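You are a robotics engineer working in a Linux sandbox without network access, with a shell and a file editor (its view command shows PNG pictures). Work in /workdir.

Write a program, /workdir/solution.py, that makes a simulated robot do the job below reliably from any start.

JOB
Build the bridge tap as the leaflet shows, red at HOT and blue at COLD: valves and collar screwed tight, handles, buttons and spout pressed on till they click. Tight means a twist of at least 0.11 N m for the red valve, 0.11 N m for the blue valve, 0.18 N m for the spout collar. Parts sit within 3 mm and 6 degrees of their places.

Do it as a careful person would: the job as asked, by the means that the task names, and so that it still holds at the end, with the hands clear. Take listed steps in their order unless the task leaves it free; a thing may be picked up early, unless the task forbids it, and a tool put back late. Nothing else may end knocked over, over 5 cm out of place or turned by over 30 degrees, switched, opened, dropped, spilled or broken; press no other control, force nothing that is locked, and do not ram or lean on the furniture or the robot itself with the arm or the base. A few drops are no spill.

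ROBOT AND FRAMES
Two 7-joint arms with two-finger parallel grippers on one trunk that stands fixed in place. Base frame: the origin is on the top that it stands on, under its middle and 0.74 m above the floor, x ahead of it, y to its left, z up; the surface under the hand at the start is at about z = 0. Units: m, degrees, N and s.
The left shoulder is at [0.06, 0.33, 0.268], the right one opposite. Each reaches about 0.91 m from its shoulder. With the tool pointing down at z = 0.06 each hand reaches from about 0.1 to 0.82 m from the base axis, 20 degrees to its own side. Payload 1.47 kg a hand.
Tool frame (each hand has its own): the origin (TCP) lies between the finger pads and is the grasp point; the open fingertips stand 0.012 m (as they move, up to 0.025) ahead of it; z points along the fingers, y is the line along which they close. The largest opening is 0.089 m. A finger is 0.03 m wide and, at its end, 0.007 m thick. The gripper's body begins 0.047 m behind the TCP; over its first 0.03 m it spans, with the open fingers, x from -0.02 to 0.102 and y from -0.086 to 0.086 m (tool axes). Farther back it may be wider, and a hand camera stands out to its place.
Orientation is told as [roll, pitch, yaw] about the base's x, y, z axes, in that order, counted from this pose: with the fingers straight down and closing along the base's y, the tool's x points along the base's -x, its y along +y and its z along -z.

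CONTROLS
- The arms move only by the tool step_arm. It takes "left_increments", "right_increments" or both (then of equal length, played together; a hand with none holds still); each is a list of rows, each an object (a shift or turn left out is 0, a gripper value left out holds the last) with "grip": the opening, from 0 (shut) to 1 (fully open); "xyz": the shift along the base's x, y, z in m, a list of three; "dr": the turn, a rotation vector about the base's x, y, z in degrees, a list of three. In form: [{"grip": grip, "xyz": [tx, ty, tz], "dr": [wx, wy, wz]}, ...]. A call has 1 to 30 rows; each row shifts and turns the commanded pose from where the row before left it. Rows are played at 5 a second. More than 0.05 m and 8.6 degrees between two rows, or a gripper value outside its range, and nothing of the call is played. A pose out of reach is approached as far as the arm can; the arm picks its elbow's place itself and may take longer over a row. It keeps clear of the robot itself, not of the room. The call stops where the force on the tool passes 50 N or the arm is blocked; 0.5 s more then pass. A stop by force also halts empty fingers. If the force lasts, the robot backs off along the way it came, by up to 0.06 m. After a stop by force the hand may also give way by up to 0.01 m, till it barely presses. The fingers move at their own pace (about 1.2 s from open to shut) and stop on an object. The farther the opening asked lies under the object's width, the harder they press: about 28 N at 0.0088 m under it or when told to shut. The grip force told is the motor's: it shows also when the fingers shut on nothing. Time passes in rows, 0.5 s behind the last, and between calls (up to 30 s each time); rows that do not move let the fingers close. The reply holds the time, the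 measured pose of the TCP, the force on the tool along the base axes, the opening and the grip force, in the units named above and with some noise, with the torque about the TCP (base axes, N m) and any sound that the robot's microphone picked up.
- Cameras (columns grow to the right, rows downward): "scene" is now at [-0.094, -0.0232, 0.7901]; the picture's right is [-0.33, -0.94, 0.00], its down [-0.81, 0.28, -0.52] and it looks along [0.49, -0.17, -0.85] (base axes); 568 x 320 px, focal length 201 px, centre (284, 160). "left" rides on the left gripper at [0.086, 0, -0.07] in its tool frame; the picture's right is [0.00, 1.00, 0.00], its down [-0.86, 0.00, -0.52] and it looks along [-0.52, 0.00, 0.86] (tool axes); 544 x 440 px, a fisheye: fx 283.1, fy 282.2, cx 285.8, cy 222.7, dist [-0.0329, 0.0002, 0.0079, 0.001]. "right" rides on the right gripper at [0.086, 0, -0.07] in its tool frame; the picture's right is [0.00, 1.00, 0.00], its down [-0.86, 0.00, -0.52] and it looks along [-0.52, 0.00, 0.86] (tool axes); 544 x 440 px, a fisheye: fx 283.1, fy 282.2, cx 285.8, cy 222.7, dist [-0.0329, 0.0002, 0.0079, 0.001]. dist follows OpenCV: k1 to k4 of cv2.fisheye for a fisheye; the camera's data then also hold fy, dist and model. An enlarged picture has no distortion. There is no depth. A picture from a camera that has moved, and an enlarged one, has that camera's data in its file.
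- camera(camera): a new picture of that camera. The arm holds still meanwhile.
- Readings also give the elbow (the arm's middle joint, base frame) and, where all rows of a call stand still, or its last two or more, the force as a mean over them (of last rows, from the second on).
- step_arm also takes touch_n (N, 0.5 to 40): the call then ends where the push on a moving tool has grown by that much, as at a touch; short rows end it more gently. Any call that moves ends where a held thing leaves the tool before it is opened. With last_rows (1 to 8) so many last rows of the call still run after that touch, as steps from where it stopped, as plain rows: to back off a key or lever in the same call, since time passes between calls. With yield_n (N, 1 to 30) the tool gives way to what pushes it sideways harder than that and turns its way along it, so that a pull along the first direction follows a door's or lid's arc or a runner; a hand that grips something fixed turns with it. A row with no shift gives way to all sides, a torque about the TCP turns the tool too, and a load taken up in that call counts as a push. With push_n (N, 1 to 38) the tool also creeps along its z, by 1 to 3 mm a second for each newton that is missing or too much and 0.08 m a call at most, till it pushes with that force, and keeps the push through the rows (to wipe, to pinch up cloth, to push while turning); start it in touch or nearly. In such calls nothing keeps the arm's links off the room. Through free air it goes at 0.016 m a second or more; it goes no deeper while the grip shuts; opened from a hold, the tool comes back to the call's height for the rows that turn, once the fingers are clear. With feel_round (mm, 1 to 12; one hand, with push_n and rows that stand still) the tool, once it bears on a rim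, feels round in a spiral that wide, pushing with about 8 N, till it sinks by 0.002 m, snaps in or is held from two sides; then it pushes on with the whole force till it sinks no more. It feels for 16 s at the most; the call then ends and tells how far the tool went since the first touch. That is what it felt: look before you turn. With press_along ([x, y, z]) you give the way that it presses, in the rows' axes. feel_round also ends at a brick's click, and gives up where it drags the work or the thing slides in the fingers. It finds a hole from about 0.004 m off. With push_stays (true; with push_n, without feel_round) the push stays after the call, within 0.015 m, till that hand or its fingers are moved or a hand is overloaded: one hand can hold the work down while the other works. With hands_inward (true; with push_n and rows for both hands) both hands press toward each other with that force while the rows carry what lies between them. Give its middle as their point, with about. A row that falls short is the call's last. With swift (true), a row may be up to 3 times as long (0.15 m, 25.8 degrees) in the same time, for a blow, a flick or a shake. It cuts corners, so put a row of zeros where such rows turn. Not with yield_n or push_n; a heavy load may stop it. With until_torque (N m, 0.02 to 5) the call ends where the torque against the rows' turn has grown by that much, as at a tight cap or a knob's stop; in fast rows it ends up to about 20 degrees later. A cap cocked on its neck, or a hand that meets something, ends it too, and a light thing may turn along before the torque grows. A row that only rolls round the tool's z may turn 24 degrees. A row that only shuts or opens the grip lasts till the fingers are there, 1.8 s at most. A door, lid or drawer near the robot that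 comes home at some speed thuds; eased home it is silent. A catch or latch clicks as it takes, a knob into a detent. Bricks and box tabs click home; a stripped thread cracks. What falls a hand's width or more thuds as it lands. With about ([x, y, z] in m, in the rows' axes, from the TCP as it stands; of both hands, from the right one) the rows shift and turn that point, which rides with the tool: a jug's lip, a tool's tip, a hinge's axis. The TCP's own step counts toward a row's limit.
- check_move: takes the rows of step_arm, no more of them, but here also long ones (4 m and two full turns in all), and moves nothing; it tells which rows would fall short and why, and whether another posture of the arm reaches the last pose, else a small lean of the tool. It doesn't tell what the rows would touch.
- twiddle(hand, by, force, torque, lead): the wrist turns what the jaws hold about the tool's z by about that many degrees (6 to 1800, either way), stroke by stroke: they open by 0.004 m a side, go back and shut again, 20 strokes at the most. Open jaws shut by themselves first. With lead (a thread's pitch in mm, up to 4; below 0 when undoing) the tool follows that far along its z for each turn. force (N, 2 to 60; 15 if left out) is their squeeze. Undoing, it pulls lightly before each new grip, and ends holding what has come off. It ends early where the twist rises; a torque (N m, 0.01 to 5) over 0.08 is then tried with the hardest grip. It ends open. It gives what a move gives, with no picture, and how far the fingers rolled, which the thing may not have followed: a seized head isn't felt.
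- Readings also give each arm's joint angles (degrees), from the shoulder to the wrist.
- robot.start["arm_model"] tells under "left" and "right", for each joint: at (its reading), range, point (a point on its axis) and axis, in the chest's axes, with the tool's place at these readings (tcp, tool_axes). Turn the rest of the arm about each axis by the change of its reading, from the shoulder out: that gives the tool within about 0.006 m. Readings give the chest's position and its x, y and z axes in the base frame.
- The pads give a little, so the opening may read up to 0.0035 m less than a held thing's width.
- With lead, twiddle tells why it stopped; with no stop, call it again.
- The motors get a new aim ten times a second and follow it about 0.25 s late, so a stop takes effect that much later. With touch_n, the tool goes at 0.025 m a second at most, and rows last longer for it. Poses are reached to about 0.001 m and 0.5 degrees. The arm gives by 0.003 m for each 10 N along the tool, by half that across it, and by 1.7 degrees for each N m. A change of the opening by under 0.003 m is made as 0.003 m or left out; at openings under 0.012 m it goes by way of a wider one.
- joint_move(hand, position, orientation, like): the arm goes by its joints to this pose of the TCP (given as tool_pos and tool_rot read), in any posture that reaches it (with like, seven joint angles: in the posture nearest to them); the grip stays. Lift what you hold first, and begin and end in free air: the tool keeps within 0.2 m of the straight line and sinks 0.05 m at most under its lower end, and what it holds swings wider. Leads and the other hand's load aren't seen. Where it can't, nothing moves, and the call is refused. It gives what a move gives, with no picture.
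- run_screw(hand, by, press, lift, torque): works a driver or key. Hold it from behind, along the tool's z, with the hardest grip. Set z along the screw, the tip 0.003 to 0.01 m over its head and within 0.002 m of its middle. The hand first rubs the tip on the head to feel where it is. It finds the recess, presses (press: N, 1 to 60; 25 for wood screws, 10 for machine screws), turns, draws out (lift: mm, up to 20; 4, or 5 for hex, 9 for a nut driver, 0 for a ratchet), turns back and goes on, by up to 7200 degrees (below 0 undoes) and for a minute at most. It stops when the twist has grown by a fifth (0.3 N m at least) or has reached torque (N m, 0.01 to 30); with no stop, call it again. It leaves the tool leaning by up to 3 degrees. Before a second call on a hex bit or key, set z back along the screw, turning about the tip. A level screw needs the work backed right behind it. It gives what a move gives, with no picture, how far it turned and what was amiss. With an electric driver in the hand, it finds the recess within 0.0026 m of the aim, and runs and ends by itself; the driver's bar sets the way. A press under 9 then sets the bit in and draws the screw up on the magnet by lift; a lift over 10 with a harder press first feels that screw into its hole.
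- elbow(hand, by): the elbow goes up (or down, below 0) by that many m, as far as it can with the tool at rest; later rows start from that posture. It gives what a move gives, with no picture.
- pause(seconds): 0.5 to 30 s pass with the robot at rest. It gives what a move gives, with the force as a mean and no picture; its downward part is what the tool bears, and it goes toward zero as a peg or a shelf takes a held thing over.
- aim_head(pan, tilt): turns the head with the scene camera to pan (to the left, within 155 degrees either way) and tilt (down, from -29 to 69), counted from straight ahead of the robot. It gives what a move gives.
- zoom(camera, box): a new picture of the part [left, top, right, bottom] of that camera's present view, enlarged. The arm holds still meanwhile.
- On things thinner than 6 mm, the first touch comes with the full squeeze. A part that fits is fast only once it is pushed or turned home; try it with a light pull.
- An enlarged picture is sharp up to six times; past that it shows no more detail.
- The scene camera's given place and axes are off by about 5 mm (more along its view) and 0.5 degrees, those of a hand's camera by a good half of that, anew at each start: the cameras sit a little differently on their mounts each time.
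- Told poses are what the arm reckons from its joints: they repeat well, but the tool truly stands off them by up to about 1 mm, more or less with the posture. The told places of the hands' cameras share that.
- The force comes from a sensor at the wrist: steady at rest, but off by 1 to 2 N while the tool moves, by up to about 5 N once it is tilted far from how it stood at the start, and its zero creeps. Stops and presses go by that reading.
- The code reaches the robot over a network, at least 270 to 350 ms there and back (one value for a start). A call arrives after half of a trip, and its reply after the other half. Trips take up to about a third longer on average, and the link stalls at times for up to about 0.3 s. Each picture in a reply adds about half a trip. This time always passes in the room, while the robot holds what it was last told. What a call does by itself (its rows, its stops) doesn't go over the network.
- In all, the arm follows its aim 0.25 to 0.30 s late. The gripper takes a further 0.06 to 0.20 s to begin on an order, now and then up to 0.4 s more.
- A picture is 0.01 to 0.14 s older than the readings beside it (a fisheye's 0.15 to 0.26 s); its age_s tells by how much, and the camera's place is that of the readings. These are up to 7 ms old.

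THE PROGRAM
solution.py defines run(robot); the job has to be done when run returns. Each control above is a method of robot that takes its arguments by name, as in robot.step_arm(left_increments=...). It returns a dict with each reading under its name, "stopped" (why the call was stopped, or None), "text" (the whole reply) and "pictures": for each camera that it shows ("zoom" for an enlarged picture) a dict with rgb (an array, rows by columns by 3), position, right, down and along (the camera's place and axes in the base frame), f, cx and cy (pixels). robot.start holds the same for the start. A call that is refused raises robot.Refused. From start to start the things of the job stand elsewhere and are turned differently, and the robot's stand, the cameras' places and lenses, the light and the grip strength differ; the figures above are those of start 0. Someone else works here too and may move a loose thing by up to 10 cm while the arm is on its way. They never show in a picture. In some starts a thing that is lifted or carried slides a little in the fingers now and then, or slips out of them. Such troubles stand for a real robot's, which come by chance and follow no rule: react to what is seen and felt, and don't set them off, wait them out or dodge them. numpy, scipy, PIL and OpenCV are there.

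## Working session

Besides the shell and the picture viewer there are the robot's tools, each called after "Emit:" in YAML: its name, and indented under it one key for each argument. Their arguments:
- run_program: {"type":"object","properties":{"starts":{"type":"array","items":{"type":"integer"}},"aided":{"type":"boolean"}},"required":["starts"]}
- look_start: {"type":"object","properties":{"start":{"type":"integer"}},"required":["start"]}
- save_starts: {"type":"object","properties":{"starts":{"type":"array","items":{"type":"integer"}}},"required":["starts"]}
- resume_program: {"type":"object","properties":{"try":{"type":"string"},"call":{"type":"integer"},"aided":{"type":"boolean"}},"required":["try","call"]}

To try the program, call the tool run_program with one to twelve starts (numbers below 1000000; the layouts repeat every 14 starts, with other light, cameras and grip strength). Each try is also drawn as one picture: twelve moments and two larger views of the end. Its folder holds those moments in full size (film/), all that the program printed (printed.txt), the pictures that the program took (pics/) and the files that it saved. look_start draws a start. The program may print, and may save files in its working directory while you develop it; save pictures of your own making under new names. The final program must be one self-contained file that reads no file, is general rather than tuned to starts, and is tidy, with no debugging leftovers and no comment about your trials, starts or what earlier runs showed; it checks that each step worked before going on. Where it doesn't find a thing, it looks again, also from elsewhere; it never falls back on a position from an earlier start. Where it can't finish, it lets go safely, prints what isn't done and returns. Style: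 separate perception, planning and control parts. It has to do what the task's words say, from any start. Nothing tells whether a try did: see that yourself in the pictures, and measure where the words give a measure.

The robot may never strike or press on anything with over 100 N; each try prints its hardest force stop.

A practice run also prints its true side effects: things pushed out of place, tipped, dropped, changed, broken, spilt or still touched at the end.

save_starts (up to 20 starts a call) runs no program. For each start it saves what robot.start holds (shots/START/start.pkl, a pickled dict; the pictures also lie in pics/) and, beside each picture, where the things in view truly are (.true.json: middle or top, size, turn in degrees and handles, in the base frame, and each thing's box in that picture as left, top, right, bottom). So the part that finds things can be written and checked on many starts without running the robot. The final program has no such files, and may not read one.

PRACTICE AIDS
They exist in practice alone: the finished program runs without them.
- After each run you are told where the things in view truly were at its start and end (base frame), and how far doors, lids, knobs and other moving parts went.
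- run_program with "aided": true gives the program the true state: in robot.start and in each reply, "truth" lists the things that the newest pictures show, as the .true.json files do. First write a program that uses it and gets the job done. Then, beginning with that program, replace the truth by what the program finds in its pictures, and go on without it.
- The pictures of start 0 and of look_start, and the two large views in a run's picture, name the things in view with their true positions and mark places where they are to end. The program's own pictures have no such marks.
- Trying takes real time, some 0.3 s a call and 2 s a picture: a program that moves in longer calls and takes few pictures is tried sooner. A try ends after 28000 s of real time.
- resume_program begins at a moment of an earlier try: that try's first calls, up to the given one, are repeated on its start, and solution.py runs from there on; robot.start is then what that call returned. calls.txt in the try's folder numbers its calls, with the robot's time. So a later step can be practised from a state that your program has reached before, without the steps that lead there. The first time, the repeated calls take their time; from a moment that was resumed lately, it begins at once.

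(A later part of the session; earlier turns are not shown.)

```bash
cd /workdir; cat src/i_crew.py src/g_grasp.py src/g_look.py; cat lg.sh; cat rp.py; cat exp/debug.py
```

```text
class Crew:
    """Moves the two arms through the world, one at a time while the other waits, and looks at things."""

    def __init__(self, robot):
        self.link, self.rng = Link(robot), np.random.default_rng(0)
        self.hands, scene = self.link.hands, robot.start["pictures"]["scene"]
        view = View(scene, camera_pose(scene), np.vstack([hand.spheres for hand in self.hands]))
        table = find_table(view, np.array([hand.arm.shoulder for hand in self.hands]))
        self.world, self.calibrated, self.hints = World(table), set(), []
        self.cells = table.cells(0.035)
        self.interest = np.exp(-(np.linalg.norm(self.cells - table.place[:3, 3] / 2, axis=1) / 0.7) ** 2)
        self.berths = {hand: plan_berth(self.space(hand, FULL_GAP, hand.other.spheres), hand.joints, table,
                                        self.cells, self.interest ** 4) for hand in self.hands}

    def space(self, hand, gap, other=None, load=None):
        """The free space of a hand; unless its spheres are given, the other arm is taken to be at its berth."""
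        other = hand.other.arm.spheres(self.berths[hand.other], hand.other.gap) if other is None else other
        return Space(hand.arm, other, self.world.blocks, gap, load, -1.0 if self.world.leaflet else 0.27)

    def travel(self, hand, posture):
        load = cover_of(*hand.load.screen) if hand.load else None
        for hop in (0.9, 0.5, 0.3, 0.2):
            route = self.space(hand, hand.gap, hand.other.spheres, load).route(hand.joints, posture, self.rng)
            with contextlib.suppress(Refusal):
                if route is not None and hand.follow(route, hop):
                    return
        raise Trouble(f"the {hand.side} arm found no way")

    def parked(self, hand):
        return np.linalg.norm(hand.spheres - hand.arm.spheres(self.berths[hand], hand.gap), axis=1).max() < 0.07

    def park(self, hand):
        if not self.parked(hand):
            self.travel(hand, self.berths[hand])

    def send(self, hand, posture, gap=None):
        """Gets the other arm out of the way, sets the fingers and takes an arm to a posture."""
        self.park(hand.other)
        if gap is not None and gap < hand.gap:
            hand.grip(gap)
        self.travel(hand, posture)
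        if gap is not None and gap > hand.gap + 0.002:
            hand.grip(gap)

    def go_looking(self, hands, eyes, cells, interest):
        """Takes one of the hands to where it sees most of interest; gives it and the cells in sight."""
        screens, options = Obstacles(blocks_of(self.world.fixed) + MAST.blocks), []
        for hand in hands:
            gain, posture, seen = best_lookout(self.space(hand, LOOKING_GAP), hand.joints, screens, eyes, cells, interest)
            options.append((gain * (0.9 if self.parked(hand) else 1), hand, posture, seen))
        gain, hand, posture, seen = max(options, key=lambda option: option[0])
        if gain == 0:
            return None, None
        self.send(hand, posture, LOOKING_GAP)
        if hand not in self.calibrated and hand.calibrate():
            self.calibrated.add(hand)
        return hand, seen

    def look_wide(self, hands, height):
        """A view of the part of the table that has been seen least, or None."""
        hand, seen = self.go_looking(hands, self.world.table.cells(0.14) + UP * height, self.cells, self.interest)
        if hand is None:
            return None
        self.interest = self.interest * np.where(seen, 0.1, 1)
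        self.interest /= self.interest.max()
        return hand.look_about()

    def inspect(self, point):
        """Looks at the table around a point from near by; gives the loose things that are seen there."""
        foot, turn = point * (1, 1, 0), self.rng.uniform(0, 60)
        ring = [level(turn + 60 * k) for k in range(6)]
        cells = np.array([foot] + [foot + radius * way for radius in (0.02, 0.045, 0.09) for way in ring])
        interest = np.repeat((4.0, 1.5, 0.7, 0.3), (1, 6, 6, 6))
        for height, radius in ((0.29, 0.06), (0.4, 0.15)):
            eyes = np.array([point + radius * way + UP * height for way in ring])
            hand, seen = self.go_looking(self.hands, eyes, cells, interest)
            if hand is not None and seen[0]:
                return self.world.update(hand.look(point, 0.14))
        return []

    def survey(self):
        """Finds the tap, the leaflet and as many of the other things as can be found."""
        world, views = self.world, []
        for count in range(8):
            view = self.look_wide([self.hands[count]] if count < 2 else self.hands, 0.5)
            if view is not None and world.learn_ground(view):
                views.append(view)
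            if world.tap is None and count >= 1:
                world.find_fixtures(views[-4:])
            while world.tap and views:
                world.update(views.pop(0))
            if world.tap and (count >= 3 or not world.missing()):
                break
        if world.tap is None:
            raise Trouble("the tap with its labels was not found")
        if not world.known(SPOUT):
            with contextlib.suppress(Trouble):
                self.locate(SPOUT, looks=3)

    def wonder_about(self, point):
        """Makes the next search go to the surroundings of a point first."""
        self.hints = [point * (1, 1, 0)]
        self.interest = 0.05 + np.exp(-(np.linalg.norm(self.cells - point * (1, 1, 0), axis=1) / 0.2) ** 2)

    def locate(self, kind, choice=0, looks=14):
        """A loose thing of a kind, freshly seen from near by."""
        world, checked = self.world, []
        for count in range(looks):
            known = world.known(kind)
            hints = self.hints + [thing.middle for thing in world.loose if thing.kind is kind.bed or thing.trust < 1]
            hints = [hint for hint in hints if all(apart(hint, point) > 0.05 for point in checked)]
            if known:
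                thing = known[choice % len(known) if known[-1].trust > 1 else 0]
                found = [new for new in self.inspect(thing.middle) if new.kind is kind]
                if found:
                    self.hints = []
                    return max(found, key=lambda new: new.trust - 4 * apart(new.middle, thing.middle))
                self.wonder_about(thing.middle)
                thing.trust -= 1
                if thing.trust < -0.5:
                    world.forget(thing)
            elif hints and count % 3 != 1:
                checked.append(hints[0])
                self.inspect(hints[0])
            else:
                view = self.look_wide(self.hands, 0.5 if count < 5 else 0.36)
                if count >= 4:
                    world.fallen.add(kind)
                if view is not None:
                    world.update(view)
        raise Trouble(f"the {kind.name} was not found")


HOVER = 0.05
OVERSHOOT = 0.0015


@functools.lru_cache(maxsize=None)
def grasps_of(kind, hold, fine):
    """Tool poses in a part's frame, their costs, and for each the number of its direction."""
    tip, line, found = fingertip(hold.width), hold.line, []
    anchors = line[12::12] if hold is BY_PIPE else line.mean(0, keepdims=True)
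    depths = (2.5, 4, 6, 8.5, 12, 16) if fine else (4, 6, 8.5, 12, 16, 22)
    across = (0,) if hold is BY_BALLS else range(-15, 16, 3) if fine else (0, -6, 6, -11, 11)
    offsets = np.array([(x * MM, 0, depth * MM - tip) for depth in depths for x in across])
    frames = hold.frames or about_axis(*range(0, 360, 6 if fine else 20))
    for way, (frame, tilt) in enumerate(itertools.product(frames, range(-165, 181, 15))):
        axes = frame @ TOOL_DOWN @ spin((0, 1, 0), tilt)
        places = (anchors[:, None] + offsets @ axes.T).reshape(-1, 3)
        x, y, z = np.moveaxis((line - places[:, None]) @ axes, 2, 0)
        on = (np.abs(x) < 0.0135) & (np.abs(y) < hold.width / 2 + 0.001) & (z < tip - 0.002) & (z > tip - 0.036)
        count = np.maximum(on.sum(1), 1)
        edge = np.maximum((z * on).sum(1) / count - tip + 0.008, 0) + 0.3 * np.abs((x * on).sum(1)) / count
        costs = 1 - np.minimum(count, 24) / min(len(line), 24) + 60 * edge + 2 * np.tile(offsets[:, 2] + tip, len(anchors))
        poses = np.tile(pose(axes=axes), (len(places), 1, 1))
        poses[:, :3, 3] = places
        good = on.sum(1) >= hold.cover
        found.append((poses[good], costs[good], np.full(good.sum(), way)))
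    return [np.concatenate(column) for column in zip(*found)]


def backed(tool, distance=HOVER):
    """The pose from which the open hand comes to a grasp, and to which it withdraws."""
    return shifted(tool, distance * unit(UP - tool[:3, 2]))


def pickable(thing, hold, fine):
    """The grasps of a thing that come from above, with their costs and directions."""
    grasps, costs, ways = grasps_of(thing.kind, hold, fine)
    tools = thing.place @ grasps
    slopes = np.abs(tools[:, 2, :3])
    lowest = tools[:, 2, 3] - slopes @ (0.012, hold.width / 2 + 0.008, fingertip(hold.width))
    good = (tools[:, 2, 2] < -0.45) & (slopes[:, 1] < (0.75 if fine and thing.place[2, 2] < 0.7 else 0.3)) & (lowest > 0)
    return grasps[good], (costs + 2.5 * (1 + tools[:, 2, 2]) + 4 * slopes[:, 1])[good], ways[good]


def tightness(space, tools):
    """The cost of how near the gripper comes to things at these grasps and on its way to them and away."""
    costs = np.zeros(len(tools))
    for away in (lambda T: T, lambda T: backed(T, HOVER / 3), backed, lambda T: raised(T, HOVER / 2)):
        free = np.isfinite(costs)
        if free.any():
            room = space.hand_clearance(np.array([away(T) for T in tools[free]]))
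            costs[free] += np.where(room > 0, 200 * np.maximum(0.004 - room, 0), np.inf)
    return costs


def pick_chain(tool):
    return [backed(tool), tool, raised(tool, HOVER)]


def place_chain(tool, rise):
    return [raised(tool, rise), raised(tool, rise / 2), tool, backed(tool)]


@dataclass
class Transfer:
    """A way to take a thing and put it elsewhere: the grasp, the posture to begin from, the opening and the goals."""
    cost: float = np.inf
    hold: Hold = None
    grasp: np.ndarray = None
    posture: np.ndarray = None
    gap: float = 0.0
    goals: np.ndarray = None


def lean_costs(goals, grasps):
    """For each goal and grasp, the cost of holding the tool other than pointing down; it may not point up."""
    slope = goals[:, 2, :3] @ grasps[:, :3, 2].T
    return np.where(slope < 0.1, 1 + slope, np.inf)


def plan_placing(space, now, grasp, goals, rise):
    """Of the goals for a held part, the best one, the posture above it and the cost."""
    leans = lean_costs(goals, grasp[None])[:, 0]
    goals = goals[leans < leans.min() + 0.02]
    goals = goals[space.hand_clearance(goals @ grasp) > 0] if len(goals) else goals
    for batch in (goals[k::1 + len(goals) // 10] for k in range(min(len(goals), 1 + len(goals) // 10))):
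        postures, costs = space.postures([place_chain(T @ grasp, rise) for T in batch], now)
        if np.isfinite(costs).any():
            return batch[costs.argmin()], postures[costs.argmin()], costs.min()
    return None, None, np.inf


def plan_transfer(space, now, thing, hold, goals, rise, fine):
    """A good way for an arm to take a thing to one of some poses."""
    best, tried = Transfer(), 0
    grasps, costs, ways = pickable(thing, hold, fine)
    if len(grasps) == 0 or len(goals) == 0:
        return best
    costs = costs + lean_costs(goals, grasps).min(0)
    costs[~space.within_reach(thing.place @ grasps)] = np.inf
    lowest = {way: costs[ways == way].min() for way in np.unique(ways[np.isfinite(costs)])}
    queue = sorted(lowest, key=lowest.get)
    for batch in (queue[k:k + 18] for k in range(0, len(queue), 18)):
        if lowest[batch[0]] + 1 > best.cost or tried >= 12:
            break
        index = np.flatnonzero(np.isin(ways, batch))
        costs[index] += tightness(space, thing.place @ grasps[index])
        index = index[np.argsort(costs[index])][:np.isfinite(costs[index]).sum()]
        leaders = index[np.unique(ways[index], return_index=True)[1]]
        postures, efforts = space.postures([pick_chain(thing.place @ grasps[i]) for i in leaders], now)
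        for k in np.argsort(costs[leaders] + efforts)[:np.isfinite(efforts).sum()]:
            if costs[leaders[k]] + efforts[k] + 0.6 > best.cost or tried >= (3 if best.hold else 12):
                break
            fitting = (i for i in index[ways[index] == ways[leaders[k]]]
                       if space.hand_clearance(goals[lean_costs(goals, grasps[[i]])[:, 0].argsort()[:24]] @ grasps[i]).max() > 0)
            i = next(fitting, None)
            if i is not None:
                tried += 1
                total = costs[i] + efforts[k] + plan_placing(space, postures[k], grasps[i], goals, rise)[2]
                if total < best.cost:
                    best = Transfer(total, hold, grasps[i], postures[k], space.gap, goals)
    return best


def alike(kind, T):
    """The poses in which a part does as well as in this one."""
    return np.array([T @ turned(UP, turn) for turn in range(0, 360, kind.period if kind.period > 60 else 20)])


def free_spots(table, obstacles, near, feet, avoid, count=5):
    """Places on the table with room around them: close to a point, far from the robot's feet, not at one to avoid."""
    cells = table.cells(0.02)
    cells = cells[(table.inside(cells) > 0.1) & (np.linalg.norm(cells - avoid, axis=1) > 0.03)]
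    room = obstacles.clearance(np.c_[cells + UP * 0.02, np.zeros(len(cells))], 0.09)
    cramped = np.maximum(0.28 - cdist(cells[:, :2], feet[:, :2]), 0).sum(1)
    costs, spots = np.linalg.norm(cells - near, axis=1) + 4 * (0.09 - room) + 2 * cramped, []
    costs[room < 0.045] = np.inf
    while len(spots) < count and np.isfinite(costs).any():
        spots.append(cells[costs.argmin()])
        costs[np.linalg.norm(cells - spots[-1], axis=1) < 0.1] = np.inf
    return spots


def put_downs(kind, spots):
    """Sets of poses in which a part may be let go on the table at these spots, the most useful first."""
    lying = [(90, roll) for roll in range(30 if kind.period else 0, 360, kind.period or 20)]
    if kind is SPOUT:
        options = [kind.falls]
    elif kind is HANDLE:
        options = [kind.rests, [(50, roll) for roll in range(45, 360, 90)], kind.falls]
    else:
        options = [kind.rests, lying, kind.falls[1:]] if kind.falls else [lying]
    for option in options:
        axes = [spin(UP, turn) @ spin((0, 1, 0), tilt) @ spin(UP, roll)
                for tilt, roll in option for turn in range(0, 360, 45)]
        yield np.array([settled(kind.shape, pose(spot - R @ kind.shape.middle, R), 0.0005) for spot in spots for R in axes])


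def plan_strokes(space, now, grips):
    """For turning a part by the last joint from one of these grips: the cost, the posture to begin from and the stroke."""
    postures, costs = space.postures([[raised(T, HOVER), T] for T in grips], now, steady=True)
    for stroke in (240, 120, 60):
        for i in np.argsort(costs)[:np.isfinite(costs).sum()]:
            low = space.arm.solve(grips[i], postures[[i]])[0][0]
            sweep = np.outer(np.linspace(-stroke / 2, stroke / 2, stroke // 10 + 1), np.eye(7)[6]) * space.arm.roll
            if abs(low[6]) + stroke / 2 < 152 and space.clearance(np.vstack([low + sweep, postures[[i]] + sweep[0]])).min() > 0:
                return costs[i] + 240 / stroke, postures[i] + sweep[0], stroke
    return np.inf, None, 0


LOOKING_GAP = 0.016
MOUNT = pose((0.086, 0, -0.07), axes_from((-0.5172, 0, 0.8559), (0, 1, 0)))


def in_sight(camera, spheres, obstacles, cells):
    """Which points just above the table a hand's camera would see from a pose."""
    eye, local = camera[:3, 3], apply(inverse(camera), cells)
    seen = (np.abs(local[:, :2]).max(1) < 0.85 * local[:, 2]) & ~blocked(eye, unit(cells - eye), spheres + (0, 0, 0, 0.008))
    share = np.array([0.02, 0.04, 0.06, 0.08, 0.1, 0.15, 0.21])[:, None, None] / eye[2]
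    along = np.pad(cells[seen] * (1 - share) + eye * share, ((0, 0), (0, 0), (0, 1)), constant_values=0.006)
    seen[seen] = (obstacles.clearance(along, 0.001) > 0).all(0)
    return seen


def best_lookout(space, now, screens, eyes, cells, interest):
    """The posture, with the camera at one of the eyes, that shows most of interest: its gain, itself, the cells seen."""
    best = (0.0, None, None)
    eyes = eyes[np.linalg.norm(eyes - space.arm.shoulder, axis=1) < 0.75]
    if len(eyes) == 0:
        return best
    cameras = np.array([pose(eye, axes_from(-UP, level(turn))) for eye in eyes for turn in range(0, 360, 45)])
    tools = cameras @ inverse(MOUNT)
    free = (space.hand_clearance(tools) > 0.01) & space.within_reach(tools)
    cameras, tools = cameras[free], tools[free]
    gains = np.array([interest @ in_sight(camera, np.vstack([gripper, space.other]), screens, cells)
                      for camera, gripper in zip(cameras, carried(space.hand[space.bulky[len(space.arm.link):]], tools))])
    for batch in np.array_split(np.argsort(-gains), 1 + len(gains) // 24):
        if len(batch) == 0 or gains[batch[0]] * 0.85 <= best[0]:
            break
        for camera, posture, cost in zip(cameras[batch], *space.postures(tools[batch, None], now)):
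            if np.isfinite(cost):
                seen = in_sight(camera, np.vstack([space.arm.spheres(posture, space.gap), space.other]), screens, cells)
                best = max(best, (interest @ seen / (1 + 0.1 * cost), posture, seen), key=lambda found: found[0])
    return best


def plan_berth(space, now, table, cells, weights):
    """A posture in which an arm waits, as little as can be in the way of work at these points of the table."""
    postures = space.arm.poised(np.arange(-165, 170, 5)).reshape(-1, 7)
    turns = np.linspace(space.arm.poised([space.arm.bearing(now)])[0], postures * np.eye(7)[0] + POISED[0], 12)
    room = np.minimum(space.clearance(turns.reshape(-1, 7)).reshape(12, -1).min(0), space.clearance(postures) - 0.015)
    spheres = place_cover(space.arm.frames(postures), space.arm.cover, space.arm.link)[:, space.arm.link >= 3]
    nearness = [np.exp(-cdist(cells[:, :2], arm[:, :2]).min(1) / 0.12) @ weights / weights.sum() for arm in spheres]
    outside = np.maximum(-0.15 - table.inside(space.arm.tool(postures)[:, :3, 3]), 0)
    return postures[(nearness + 0.2 * outside + 0.0002 * np.abs(postures[:, 0]) + (room < 0.005)).argmin()]


#!/bin/bash
# lg.sh run_start [pattern to keep] : compact log
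grep -E "${2:-=====|TROUBLE|STUCK|lower|plan|NOT THERE|NO CLICK|tight|STRAYED|NOWAY|REFUSED|stopped|END|Error}" /workdir/runs/$1/out.txt | sed "s/  */ /g;s/'//g;s/, /,/g" | cut -c1-${W:-170}
"""offline replay of a run's views"""
import glob,pickle,numpy as np,cv2,sys,os,re
from PIL import Image
from dev import *
S=load()
KINDS={k.name:k for k in S.BLOCKS+S.PARTS+(S.TAP,S.LEAFLET)}
class Run:
    def __init__(s,name):
        s.dir=sorted(glob.glob('/workdir/runs/*%s'%name))[-1] if not os.path.isdir('/workdir/runs/'+name) else '/workdir/runs/'+name
        d=pickle.load(open(s.dir+'/log.pkl','rb')); s.meta={v['id']:v for v in d['views']}; s.events=d['events']
        s.pics=sorted(glob.glob(s.dir+'/pics/*_zoom.png'),key=lambda f:int(os.path.basename(f).split('_')[0]))
    def rgb(s,i):
        f=s.dir+'/v%03d.jpg'%i
        return np.array(Image.open(f if os.path.exists(f) else s.pics[i-1]).convert('RGB'))
    def view(s,i):
        if isinstance(i,tuple): return S.stitched([s.view(k) for k in i])
        m=s.meta[i]
        v=S.View(dict(rgb=s.rgb(i),f=m['f'],cx=m['cx'],cy=m['cy']),m['camera'],m['body'],[(S.fingers_shape(m['gap']),m['tool'])]); v.id=i
        return v
    def event(s,kind,view):
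        return next(e for e in s.events if e['kind']==kind and (e['view']==view or isinstance(e['view'],tuple) and view in e['view']))
def thing(p): return S.Thing(KINDS[p[0]],p[1].copy(),p[2])
def world(d):
    w=S.World(S.Table(d['table'][0],*(2*d['table'][1]))); w.tap=d['tap'] and thing(d['tap']); w.leaflet=d['leaflet'] and thing(d['leaflet']); w.hot=d['hot']
    w.loose=[thing(p) for p in d['loose']]; w.mounted={S.SEATS[k]:thing(p) for k,p in d['mounted'].items()}; w.fallen={KINDS[n] for n in d['fallen']}
    return w
def montage(ims,cols,out='m.png',size=544):
    ims=[cv2.resize(i,(size,size),interpolation=cv2.INTER_AREA) if i.shape[:2]!=(size,size) else i for i in ims]
    while len(ims)%cols: ims.append(np.zeros_like(ims[0]))
    cv2.imwrite(out,np.vstack([np.hstack(ims[k:k+cols]) for k in range(0,len(ims),cols)]))
def show(r,i,overlay=True):
    ev=[e for e in r.events if e['view']==i or isinstance(e['view'],tuple) and i in e['view']]
    v=r.view(ev[0]['view'] if ev else i); im=draw(S,v,[],gamma=0.8); held=[]
    for e in ev if overlay else []:
        if e['kind']=='held':
            t,sh=S.in_fingers(v,thing(e['thing']),v.screens[0][1]); held=[t.screen]; draw(S,v,[t.screen],col=(255,255,0),im=im)
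        if e['kind']=='align':
            w=world(e['world']); seat=S.SEATS[e['seat']]; sc=[(seat.kind.shape,p) for p in e['screens']]
            w.align(v,seat,sc); draw(S,v,[t.screen for t in w.built],[t.screen for t in w.things]+sc,im=im)
        if e['kind']=='on_seat':
            w=world(e['world']); t,s=w.on_seat(v,S.SEATS[e['seat']],e['rise']); draw(S,v,[t.screen],[x.screen for x in w.built],col=(255,0,255),im=im)
        if e['kind']=='update':
            w=world(e['world']); draw(S,v,[t.screen for t in w.loose],col=(0,0,255),im=im); won=w.update(v); draw(S,v,[t.screen for t in won+w.fixed],im=im)
    cv2.putText(im,str(i),(5,20),0,0.7,(0,255,255),2)
    return im
if __name__=='__main__':
    a=sys.argv[1:]; plain='-p' in a; a=[x for x in a if x!='-p']; ims=[]
    for x in a:
        if not x.isdigit(): r=Run(x)
        else: ims.append(show(r,int(x),not plain))
    montage(ims,min(3,len(ims)) if len(ims)!=4 else 2)


# ---- development logging (not part of the final program) ----
import pickle, time, builtins, traceback
np.set_printoptions(precision=4, suppress=True, linewidth=220)
_out = open('out.txt', 'w'); _D = dict(views=[], events=[], link=None, zooms=0)
def _log(*a): builtins.print('%6.1f' % (_D['link'].readings['t'] if _D['link'] else 0), *a, file=_out, flush=True)
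def _mm(v): return '[' + ' '.join('%.1f' % (1000 * x) for x in np.ravel(v)) + ']'
def _step(a, b): d = difference(a, b); return _mm(d[:3]) + '[' + ' '.join('%.1f' % x for x in np.degrees(d[3:])) + ']'
def _pack(t): return (t.kind.name, t.place.copy(), t.trust)
def _state(w): return dict(table=(w.table.place, w.table.half), tap=w.tap and _pack(w.tap), leaflet=w.leaflet and _pack(w.leaflet), hot=w.hot, loose=[_pack(t) for t in w.loose], mounted={SEATS.index(s): _pack(t) for s, t in w.mounted.items()}, fallen=[k.name for k in w.fallen])
def _event(kind, **k): _D['events'].append(dict(kind=kind, t=_D['link'].readings['t'], **k))
def _wrap(owner, name):
    def deco(f):
        old = getattr(owner, name) if owner else globals()[name]
        new = lambda *a, **k: f(old, *a, **k)
        setattr(owner, name, new) if owner else globals().__setitem__(name, new)
    return deco
_calls = open('moves.txt', 'w')
@_wrap(Link, 'call')
def _(old, s, name, **k):
    _D['link'] = s; _D['n'] = _D.get('n', 0) + 1
    try: r = old(s, name, **k)
    except Refusal as e: _log('REFUSED', str(e)[:200]); raise
    if name == 'zoom': _D['zooms'] += 1
    else:
        h = k.get('hand') or ('left' if 'left_increments' in k else 'right'); rows = k.get(h + '_increments')
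        builtins.print(_D['n'], r['t'], name[:4], h[0], (len(rows), {a: np.round(b, 4).tolist() for a, b in rows[0].items()}) if rows else np.round(k.get('like', [])), {a: b for a, b in k.items() if a in ('touch_n', 'until_torque', 'feel_round', 'push_n')} or '', '|', r[h + '_tool_pos'], r[h + '_tool_rot'], 'lag', _step(next(x for x in s.hands if x.side == h).tool, next(x for x in s.hands if x.side == h).target), 'F', r[h + '_contact_force'], 'M', r[h + '_moment'], r[h + '_finger_gap'], r[h + '_grasp_force'], np.round(r[h + '_joint angles']), r.get('heard') or '', (r['stopped'] or '')[:150], file=_calls, flush=True)
        if r.get('heard'): _log('   heard', r['heard'], 'F', r[h + '_contact_force'])
        if r['stopped'] and not any(w in r['stopped'] for w in ('as was asked', 'push on')): _log('   stopped', _D['n'], r['stopped'][:170])
    return r
@_wrap(Hand, 'zoom')
def _(old, s, *a):
    v = old(s, *a); v.id = _D['zooms']
    _D['views'].append(dict(id=v.id, f=v.f, cx=v.centre[0] + .5, cy=v.centre[1] + .5, camera=v.camera, body=v.body, tool=v.screens[0][1], gap=s.gap, hand=s.side, t=s.link.readings['t'])); return v
@_wrap(None, 'stitched')
def _(old, views): v = old(views); v.id = tuple(x.id for x in views); return v
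@_wrap(None, 'true_mount')
def _(old, mount, shots): m, share = old(mount, shots); _log('mount', _step(m, mount), '%.2f' % share); return m, share
@_wrap(World, 'find_fixtures')
def _(old, w, views): old(w, views); _log('fixtures', w.tap and (_mm(w.tap.place[:2, 3]), round(heading(w.tap.place[:3, 0]), 1), w.hot), w.leaflet and _mm(w.leaflet.place[:2, 3]))
@_wrap(World, 'update')
def _(old, w, view):
    _event('update', view=view.id, world=_state(w)); t = time.process_time(); won = old(w, view)
    _log(' view', view.id, '%.1fs' % (time.process_time() - t), ', '.join('%s%s %.2f' % (t.kind.name.replace('index ', '').replace('swan neck ', ''), '' if usual(t) else '(fallen)', t.trust) for t in won), '| missing', [k.name for k in w.missing()] or ''); return won
@_wrap(None, 'in_fingers')
def _(old, view, thing, tool):
    _event('held', view=view.id, thing=_pack(thing)); new, share = old(view, thing, tool)
    _log('  held', view.id, _step(inverse(tool) @ new.place, inverse(tool) @ thing.place), '%.2f' % share); return new, share
@_wrap(World, 'align')
def _(old, w, view, seat, screens=()):
    _event('align', view=view.id, world=_state(w), seat=SEATS.index(seat), screens=[p for _, p in screens]); a = w.seat_pose(seat, 0); rise, share = old(w, view, seat, screens)
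    _log('  align', view.id, _mm((w.seat_pose(seat, 0) - a)[:2, 3]), '->', _mm(w.seat_pose(seat, 0)[:2, 3]), 'yaw %.2f rise %.1f share %.2f' % (heading(w.tap.place[:3, 0]), rise * 1000, share)); return rise, share
@_wrap(World, 'on_seat')
def _(old, w, view, seat, rise):
    _event('on_seat', view=view.id, world=_state(w), seat=SEATS.index(seat), rise=rise); t, s = old(w, view, seat, rise)
    _log('  on_seat', view.id, _step(t.place, w.seat_pose(seat, seat.home)), '%.2f' % s); return t, s
@_wrap(Fitter, 'install')
def _(old, f, seat): _D['world'] = f.world; _D['seat'] = seat; _log('=====', seat.name, 'call', _D['n']); return old(f, seat)
@_wrap(Fitter, 'choose')
def _(old, f, thing, seat):
    t = time.process_time(); h, tr, d = old(f, thing, seat)
    _log(' plan', _mm(thing.middle), h.side, 'direct' if d else 'RELAY', 'cost %.1f gap %.1f lean %.0f/%.0f' % (tr.cost, tr.gap * 1000, angle((thing.place @ tr.grasp)[:3, 2], -UP), angle(tr.grasp[:3, 2], -UP)), '%.1fs' % (time.process_time() - t)); return h, tr, d
@_wrap(Fitter, 'found_again')
def _(old, f, h, thing, tr):
    seen = old(f, h, thing, tr); _log(' again', _step(seen.place, thing.place)) if seen else _log(' NOT THERE'); return seen
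@_wrap(Fitter, 'pick')
def _(old, f, h, thing, tr): old(f, h, thing, tr); _log(' picked gap', h.gap, h.reading('grasp_force'))
@_wrap(Hand, 'lower')
def _(old, h, depth):
    z, a, n = h.force, h.held.place[:3, 3], _D['n']; ok = old(h, depth); b = h.held.place[:3, 3]; c = (h.tool @ h.mount)[:3, 3]
    _log(' lower' if ok else ' STUCK', h.side[0], 'steps', _D['n'] - n - 1, 'foot', _mm(b), 'off', _mm((b - _D['world'].seat_pose(_D['seat'], _D['seat'].carried)[:3, 3]) @ spin(UP, heading(b - c))), 'F', np.round((h.force - z) @ spin(UP, heading(b - c)), 1)); return ok
@_wrap(Hand, 'press')
def _(old, h, zero): ok = old(h, zero); _log(' pressed' if ok else ' NO CLICK', _mm(h.tool[:3, 3]), h.force); return ok
@_wrap(Hand, 'swing')
def _(old, h, q):
    ok = old(h, q)
    if not ok: _log('STRAYED', h.side, np.round(q), np.round(h.joints))
    return ok
@_wrap(Space, 'route')
def _(old, s, a, b, rng):
    t = time.process_time(); way = old(s, a, b, rng); t = time.process_time() - t
    if way is None or t > 3: _log('NOWAY' if way is None else ' slow route', np.round(a), np.round(b), '%.1fs' % t, s.clearance(np.array([a, b])))
    return way
@_wrap(Fitter, 'stroke')
def _(old, f, h, seat, stroke):
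    went = old(f, h, seat, stroke)
    if seat in f.fast: _log(' tight after %.0f' % f.screwed[seat], 'M', h.reading('moment'), 'F', h.force, h.gap, h.side)
    return went
@_wrap(Fitter, 'recover')
def _(old, f):
    import sys; e = sys.exc_info(); _log('TROUBLE', e[1], [x.name for x in traceback.extract_tb(e[2]) if x.name not in ('_', '<lambda>')], 'call', _D['n']); _D['troubles'] = _D.get('troubles', 0) + 1
    if _D['troubles'] > 8: raise SystemError('too many troubles')
    return old(f)
_run = run
def run(robot):
    try: _run(robot)
    except Exception: _log(traceback.format_exc()); builtins.print('CRASH', traceback.format_exc()[-300:])
    finally:
        _log('END troubles', _D.get('troubles', 0)); pickle.dump(dict(views=_D['views'], events=_D['events']), open('log.pkl', 'wb'))
```

```bash
cd /workdir; W=200 ./lg.sh 024_start1 "=====|TROUBLE|STUCK|lower|plan|NOT THERE|NO CLICK|tight|STRAYED|NOWAY|REFUSED|stopped|END|Error|on_seat|heard"
```

```text
 60.8 ===== red valve at HOT call 41
 79.8 plan [112.1 91.9 12.3] right RELAY cost 0.6 gap 79.0 lean 1/90 5.6s
 131.2 plan [373.6 -4.9 12.4] left direct cost 2.2 gap 39.8 lean 1/90 1.1s
 182.7 lower l steps 3 foot [230.1 39.2 106.3] off [0.1 -0.2 0.3] F [-0.3 0. 0.3]
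 187.6 on_seat 24 [0.0 -0.0 5.7][-0.0 -0.1 20.4] 0.71
 198.3 on_seat 25 [0.0 -0.1 5.6][0.0 0.0 20.6] 0.71
 276.4 tight after 1082 M [ 0.04 -0.06 0.38] F [-3.4 2.8 2. ] 0.0239 left
 280.0 on_seat 26 [-0.1 -0.0 -0.7][-0.2 -0.3 21.7] 0.65
 280.0 ===== blue valve at COLD call 158
 289.4 plan [114.9 192.5 12.1] right RELAY cost 1.1 gap 79.0 lean 15/94 7.8s
 352.9 plan [314.6 214.4 12.0] right direct cost 2.1 gap 39.8 lean 0/90 1.2s
 384.2 TROUBLE the tap was not made out [install,bring,insert,aim] call 209
 430.1 on_seat 37 [-3.7 5.8 -2.3][18.4 2.1 44.5] 0.43
 430.1 TROUBLE the blue valve cannot be reached [install,review,choose] call 235
 467.5 on_seat 38 [-0.0 -0.0 0.0][0.1 0.1 51.1] 0.16
 478.7 plan [316.4 214.5 12.3] left direct cost 2.7 gap 39.8 lean 1/90 1.0s
 524.6 lower l steps 4 foot [230.5 -140.6 105.9] off [-0.7 -0.6 -0.1] F [-0.4 -0.1 0.1]
 529.4 on_seat 44 [0.0 -0.1 6.2][0.1 0.1 38.3] 0.71
 538.5 on_seat 45 [0.0 -0.0 5.7][0.1 -0.1 38.5] 0.73
 617.4 tight after 1081 M [-0.05 -0.03 0.39] F [-3. 3.8 1.9] 0.0239 left
 621.2 on_seat 46 [-0.0 0.0 -0.4][-0.3 0.1 38.6] 0.66
 621.2 ===== valve shroud at HOT call 327
 629.3 plan [371.2 -98.3 15.5] left direct cost 1.1 gap 49.5 lean 0/0 3.1s
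 667.1 lower l steps 0 foot [230.2 39.2 115.1] off [0.1 -0.0 -0.9] F [ 0.2 -0.1 0.2]
 671.8 on_seat 52 [0.1 -0.2 -0.0][0.8 0.3 -0.0] 0.68
 671.8 ===== valve shroud at COLD call 356
 681.5 plan [107.9 -185.0 15.5] left direct cost 1.3 gap 49.5 lean 0/0 5.2s
 691.5 REFUSED joint_move was refused: it found no way there; nothing moved
 694.9 REFUSED joint_move was refused: it found no way there; nothing moved
 694.9 REFUSED joint_move was refused: it found no way there; nothing moved
 694.9 REFUSED joint_move was refused: it found no way there; nothing moved
 694.9 TROUBLE the left arm found no way [install,bring,send,travel] call 369
 709.0 on_seat 54 [-0.0 -0.0 -2.9][0.1 -0.0 0.0] 0.39
 709.0 ===== cross handle at HOT call 377
 717.5 plan [378.9 110.8 11.0] left direct cost 0.6 gap 57.5 lean 0/0 0.7s
 758.8 lower l steps 6 foot [229.9 39.6 151.2] off [-0.3 -1.4 0.2] F [-0.1 0.4 0.1]
 769.3 heard snap F [-2.5,2.8,20.2]
 775.4 on_seat 60 [-0.0 -0.1 0.3][0.1 0.2 0.0] 0.63
 775.4 ===== cross handle at COLD call 418
 781.6 plan [226.2 371.5 11.0] right direct cost 2.0 gap 57.5 lean 15/15 0.8s
 805.9 NOT THERE
 816.3 plan [172.6 421.9 11.0] left direct cost 2.2 gap 57.5 lean 30/30 0.5s
 834.1 NOT THERE
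 864.5 plan [175.5 422.7 11.0] left direct cost 2.3 gap 57.5 lean 30/30 0.5s
 893.4 heard thud F [-3.6,-2.6,0.3]
 893.4 stopped 484 stopped (left hand): the held thing left the tool; the commanded pose is now the measured one
 893.4 TROUBLE the cross handle slipped out of the fingers [install,bring,insert,carry,send,travel,follow,<genexpr>,swing,checked] call 484
 902.9 on_seat 73 [-0.0 -0.0 15.5][-0.1 -0.1 51.8] 0.12
 924.4 plan [349.5 -227.6 11.0] left RELAY cost 0.7 gap 57.5 lean 0/180 0.5s
 964.5 plan [414.4 -144.8 11.0] right direct cost 0.9 gap 57.5 lean 0/0 0.7s
 986.8 NOT THERE
 996.1 plan [413.9 -143.9 11.0] right RELAY cost 0.6 gap 57.5 lean 0/180 0.9s
1038.5 plan [375.5 -23.9 11.0] right RELAY cost 0.6 gap 57.5 lean 0/180 1.1s
1078.2 plan [335.5 -84.9 11.0] left RELAY cost 0.8 gap 57.5 lean 0/180 0.7s
1137.1 plan [395.5 14.0 11.0] left direct cost 0.5 gap 57.5 lean 0/0 0.8s
1145.5 NOT THERE
1145.5 TROUBLE the cross handle could not be picked up [install,bring] call 620
1158.0 on_seat 95 [-0.0 0.0 0.8][-0.1 0.0 52.8] 0.15
1170.2 plan [395.8 13.7 11.0] right direct cost 1.0 gap 57.5 lean 0/0 0.7s
1193.7 NOT THERE
1203.8 plan [393.8 14.7 11.0] left direct cost 0.7 gap 57.5 lean 0/0 0.8s
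1225.4 NOT THERE
1235.0 plan [395.1 14.8 11.0] left RELAY cost 0.6 gap 57.5 lean 0/180 0.5s
1272.1 plan [373.9 -105.2 11.0] right RELAY cost 0.8 gap 57.5 lean 0/180 0.8s
1322.2 plan [415.6 -223.7 11.0] right direct cost 0.7 gap 57.5 lean 0/0 0.7s
1330.7 NOT THERE
1338.5 plan [415.6 -223.9 11.0] right RELAY cost 0.6 gap 57.5 lean 0/180 0.8s
1370.4 TROUBLE the cross handle could not be picked up [install,bring] call 741
1381.5 on_seat 114 [-0.0 -0.0 -1.5][-0.1 -0.1 35.2] 0.09
1394.8 plan [375.0 -144.5 11.0] left RELAY cost 0.9 gap 57.5 lean 0/180 0.8s
1446.8 plan [374.4 -25.4 11.0] left RELAY cost 0.7 gap 57.5 lean 0/180 0.8s
1484.9 plan [394.5 -145.4 11.0] right RELAY cost 0.9 gap 57.5 lean 0/180 0.6s
1541.0 plan [374.4 -25.0 11.0] left direct cost 0.7 gap 57.5 lean 0/0 0.8s
1562.3 NOT THERE
1572.8 plan [375.7 -25.9 11.0] right direct cost 0.9 gap 57.5 lean 0/0 0.7s
1594.0 NOT THERE
1603.9 plan [374.2 -25.1 11.0] right direct cost 0.7 gap 57.5 lean 0/0 0.7s
1612.0 NOT THERE
1612.0 TROUBLE the cross handle could not be picked up [install,bring] call 871
1624.5 on_seat 133 [-0.0 0.0 -3.3][-0.1 -0.0 60.7] 0.10
1638.6 plan [374.5 -24.0 11.0] left direct cost 0.7 gap 57.5 lean 0/0 0.7s
1659.7 NOT THERE
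1669.2 plan [375.1 -25.2 11.0] left RELAY cost 0.7 gap 57.5 lean 0/180 0.7s
1707.4 plan [394.2 -145.3 11.0] right RELAY cost 0.8 gap 57.5 lean 0/180 0.9s
1742.0 stopped 941 stopped in row 1 (right hand): the held thing left the tool; the commanded pose is now the measured one
1742.0 TROUBLE the cross handle slipped out of the fingers [install,bring,put_down,carry,send,travel,follow,play,checked] call 941
1764.5 on_seat 143 [-0.0 0.1 1.3][-0.2 -0.1 35.4] 0.11
1781.2 plan [371.5 -11.9 11.0] left direct cost 0.5 gap 57.5 lean 0/0 0.4s
1789.0 NOT THERE
1796.5 plan [371.1 -11.8 11.0] right direct cost 1.0 gap 57.5 lean 0/0 0.6s
1819.8 NOT THERE
1829.8 plan [370.0 -9.8 11.0] right RELAY cost 0.7 gap 57.5 lean 0/180 0.7s
1871.6 plan [393.8 -124.5 11.0] left direct cost 0.7 gap 57.5 lean 0/0 0.8s
1892.3 NOT THERE
1901.0 plan [395.6 -124.8 11.0] right direct cost 0.9 gap 57.5 lean 0/0 0.7s
1923.8 NOT THERE
1932.8 plan [394.9 -123.8 11.0] left RELAY cost 0.9 gap 57.5 lean 0/180 0.7s
1980.7 TROUBLE the cross handle could not be picked up [install,bring] call 1067
 def _(old,f,seat): _D[world] = f.world; _D[seat] = seat; _log(=====,seat.name,call,_D[n]); return old(f,seat)
 if _D[troubles] > 8: raise SystemError(too many troubles)
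SystemError: too many troubles
1980.7 END troubles 9
```

```bash
cd /workdir; W=200 ./lg.sh 024_start4 "=====|TROUBLE|STUCK|lower|plan|NOT THERE|NO CLICK|tight|STRAYED|NOWAY|REFUSED|stopped|END|Error|on_seat|heard"
```

```text
 59.7 ===== red valve at HOT call 40
 77.7 plan [120.9 173.3 12.0] right direct cost 2.7 gap 39.8 lean 0/90 1.2s
 101.3 TROUBLE the red valve cannot be set down as it is held [install,bring,insert,carry] call 57
 125.8 on_seat 20 [-0.0 0.0 0.1][-0.0 -0.0 9.2] 0.14
 138.5 plan [374.7 71.2 12.1] left direct cost 2.2 gap 39.8 lean 0/90 0.8s
 181.8 TROUBLE the tap was not made out [install,bring,insert,aim] call 103
 212.5 on_seat 27 [-0.0 0.0 0.3][-0.2 -0.0 39.3] 0.15
 221.9 plan [472.2 234.5 12.2] left direct cost 2.1 gap 39.8 lean 1/90 1.0s
 250.7 TROUBLE the tap was not made out [install,bring,insert,aim] call 144
 281.7 on_seat 34 [0.3 -6.7 -2.2][-17.5 4.8 35.8] 0.42
 281.7 TROUBLE the red valve cannot be reached [install,review,choose] call 164
 321.4 on_seat 35 [-0.0 -0.0 2.5][0.1 -0.3 8.9] 0.13
 331.8 plan [472.7 234.5 12.0] right direct cost 2.6 gap 39.8 lean 15/75 1.0s
 377.0 TROUBLE the tap was not made out [install,bring,insert,aim] call 198
 407.3 on_seat 42 [-0.0 0.0 15.3][0.0 0.1 50.7] 0.14
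 418.5 plan [374.1 70.5 12.0] right RELAY cost 0.6 gap 79.0 lean 2/90 3.5s
 461.6 plan [356.8 -70.3 12.0] left direct cost 2.2 gap 39.8 lean 1/90 1.1s
 511.3 lower l steps 0 foot [229.5 39.7 104.6] off [0.2 0.1 -1.4] F [ 0.2 -0. 0.1]
 516.1 on_seat 52 [-0.1 0.1 5.3][0.0 -0.4 -0.1] 0.63
 526.5 on_seat 53 [-0.1 -0.1 5.3][0.3 -0.5 0.0] 0.69
 609.0 tight after 1084 M [-0.25 0.13 0.39] F [-0.5 -5. -0.7] 0.0239 left
 612.9 on_seat 54 [-0.0 0.0 0.4][-0.3 -0.1 -0.1] 0.71
 612.9 ===== blue valve at COLD call 331
 621.5 plan [265.0 226.4 12.1] left direct cost 2.2 gap 39.8 lean 30/60 1.1s
 669.3 STUCK l steps 9 foot [230.3 -140.2 112.1] off [0.3 0.4 6.1] F [0.6 0.5 6.4]
 689.7 STUCK l steps 9 foot [229.0 -140.8 112.4] off [0.1 -0.2 6.4] F [0.4 0.8 6.3]
 710.1 STUCK l steps 9 foot [230.2 -140.0 112.3] off [-0.5 0.4 6.3] F [-0.5 -0.7 7.8]
 730.2 STUCK l steps 9 foot [229.5 -141.0 112.3] off [1.8 0.5 6.3] F [-1.7 -3.4 9.6]
 750.5 STUCK l steps 9 foot [230.4 -141.0 112.1] off [0.5 0.9 6.1] F [-0.2 -0.3 8.4]
 771.0 STUCK l steps 9 foot [228.6 -141.0 112.1] off [0.4 -0.8 6.1] F [ 0.5 -0.4 8.6]
 774.1 TROUBLE the blue valve at COLD did not go in [install,bring,insert] call 438
 806.7 on_seat 67 [-0.0 0.1 0.8][-0.4 -0.1 -6.1] 0.13
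 816.9 plan [356.2 -69.3 12.0] right direct cost 2.6 gap 39.8 lean 18/75 1.4s
 858.4 TROUBLE the tap was not made out [install,bring,insert,aim] call 484
 902.3 on_seat 74 [0.0 -0.0 14.8][0.1 -0.2 -5.8] 0.20
 913.4 plan [356.8 -69.1 12.0] left direct cost 1.9 gap 39.8 lean 32/60 1.3s
 960.0 STUCK l steps 9 foot [229.8 -139.9 110.6] off [0.4 0.4 4.6] F [-0.1 -0.1 6.5]
 980.6 STUCK l steps 9 foot [229.6 -139.9 110.6] off [1.0 0.3 4.6] F [ 0.3 -0.4 6.7]
1001.0 STUCK l steps 9 foot [232.1 -138.9 115.6] off [-1.5 -0.1 9.6] F [ 0.5 -0.8 9. ]
1005.8 TROUBLE the tap was not made out [install,bring,insert,aim] call 573
1038.7 on_seat 86 [-0.0 0.0 0.8][-0.3 -0.1 36.1] 0.12
1049.9 plan [356.0 -69.2 12.0] right direct cost 2.5 gap 39.8 lean 16/75 1.3s
1089.6 TROUBLE the tap was not made out [install,bring,insert,aim] call 618
 def _(old,f,seat): _D[world] = f.world; _D[seat] = seat; _log(=====,seat.name,call,_D[n]); return old(f,seat)
 if _D[troubles] > 8: raise SystemError(too many troubles)
SystemError: too many troubles
1089.6 END troubles 9
```

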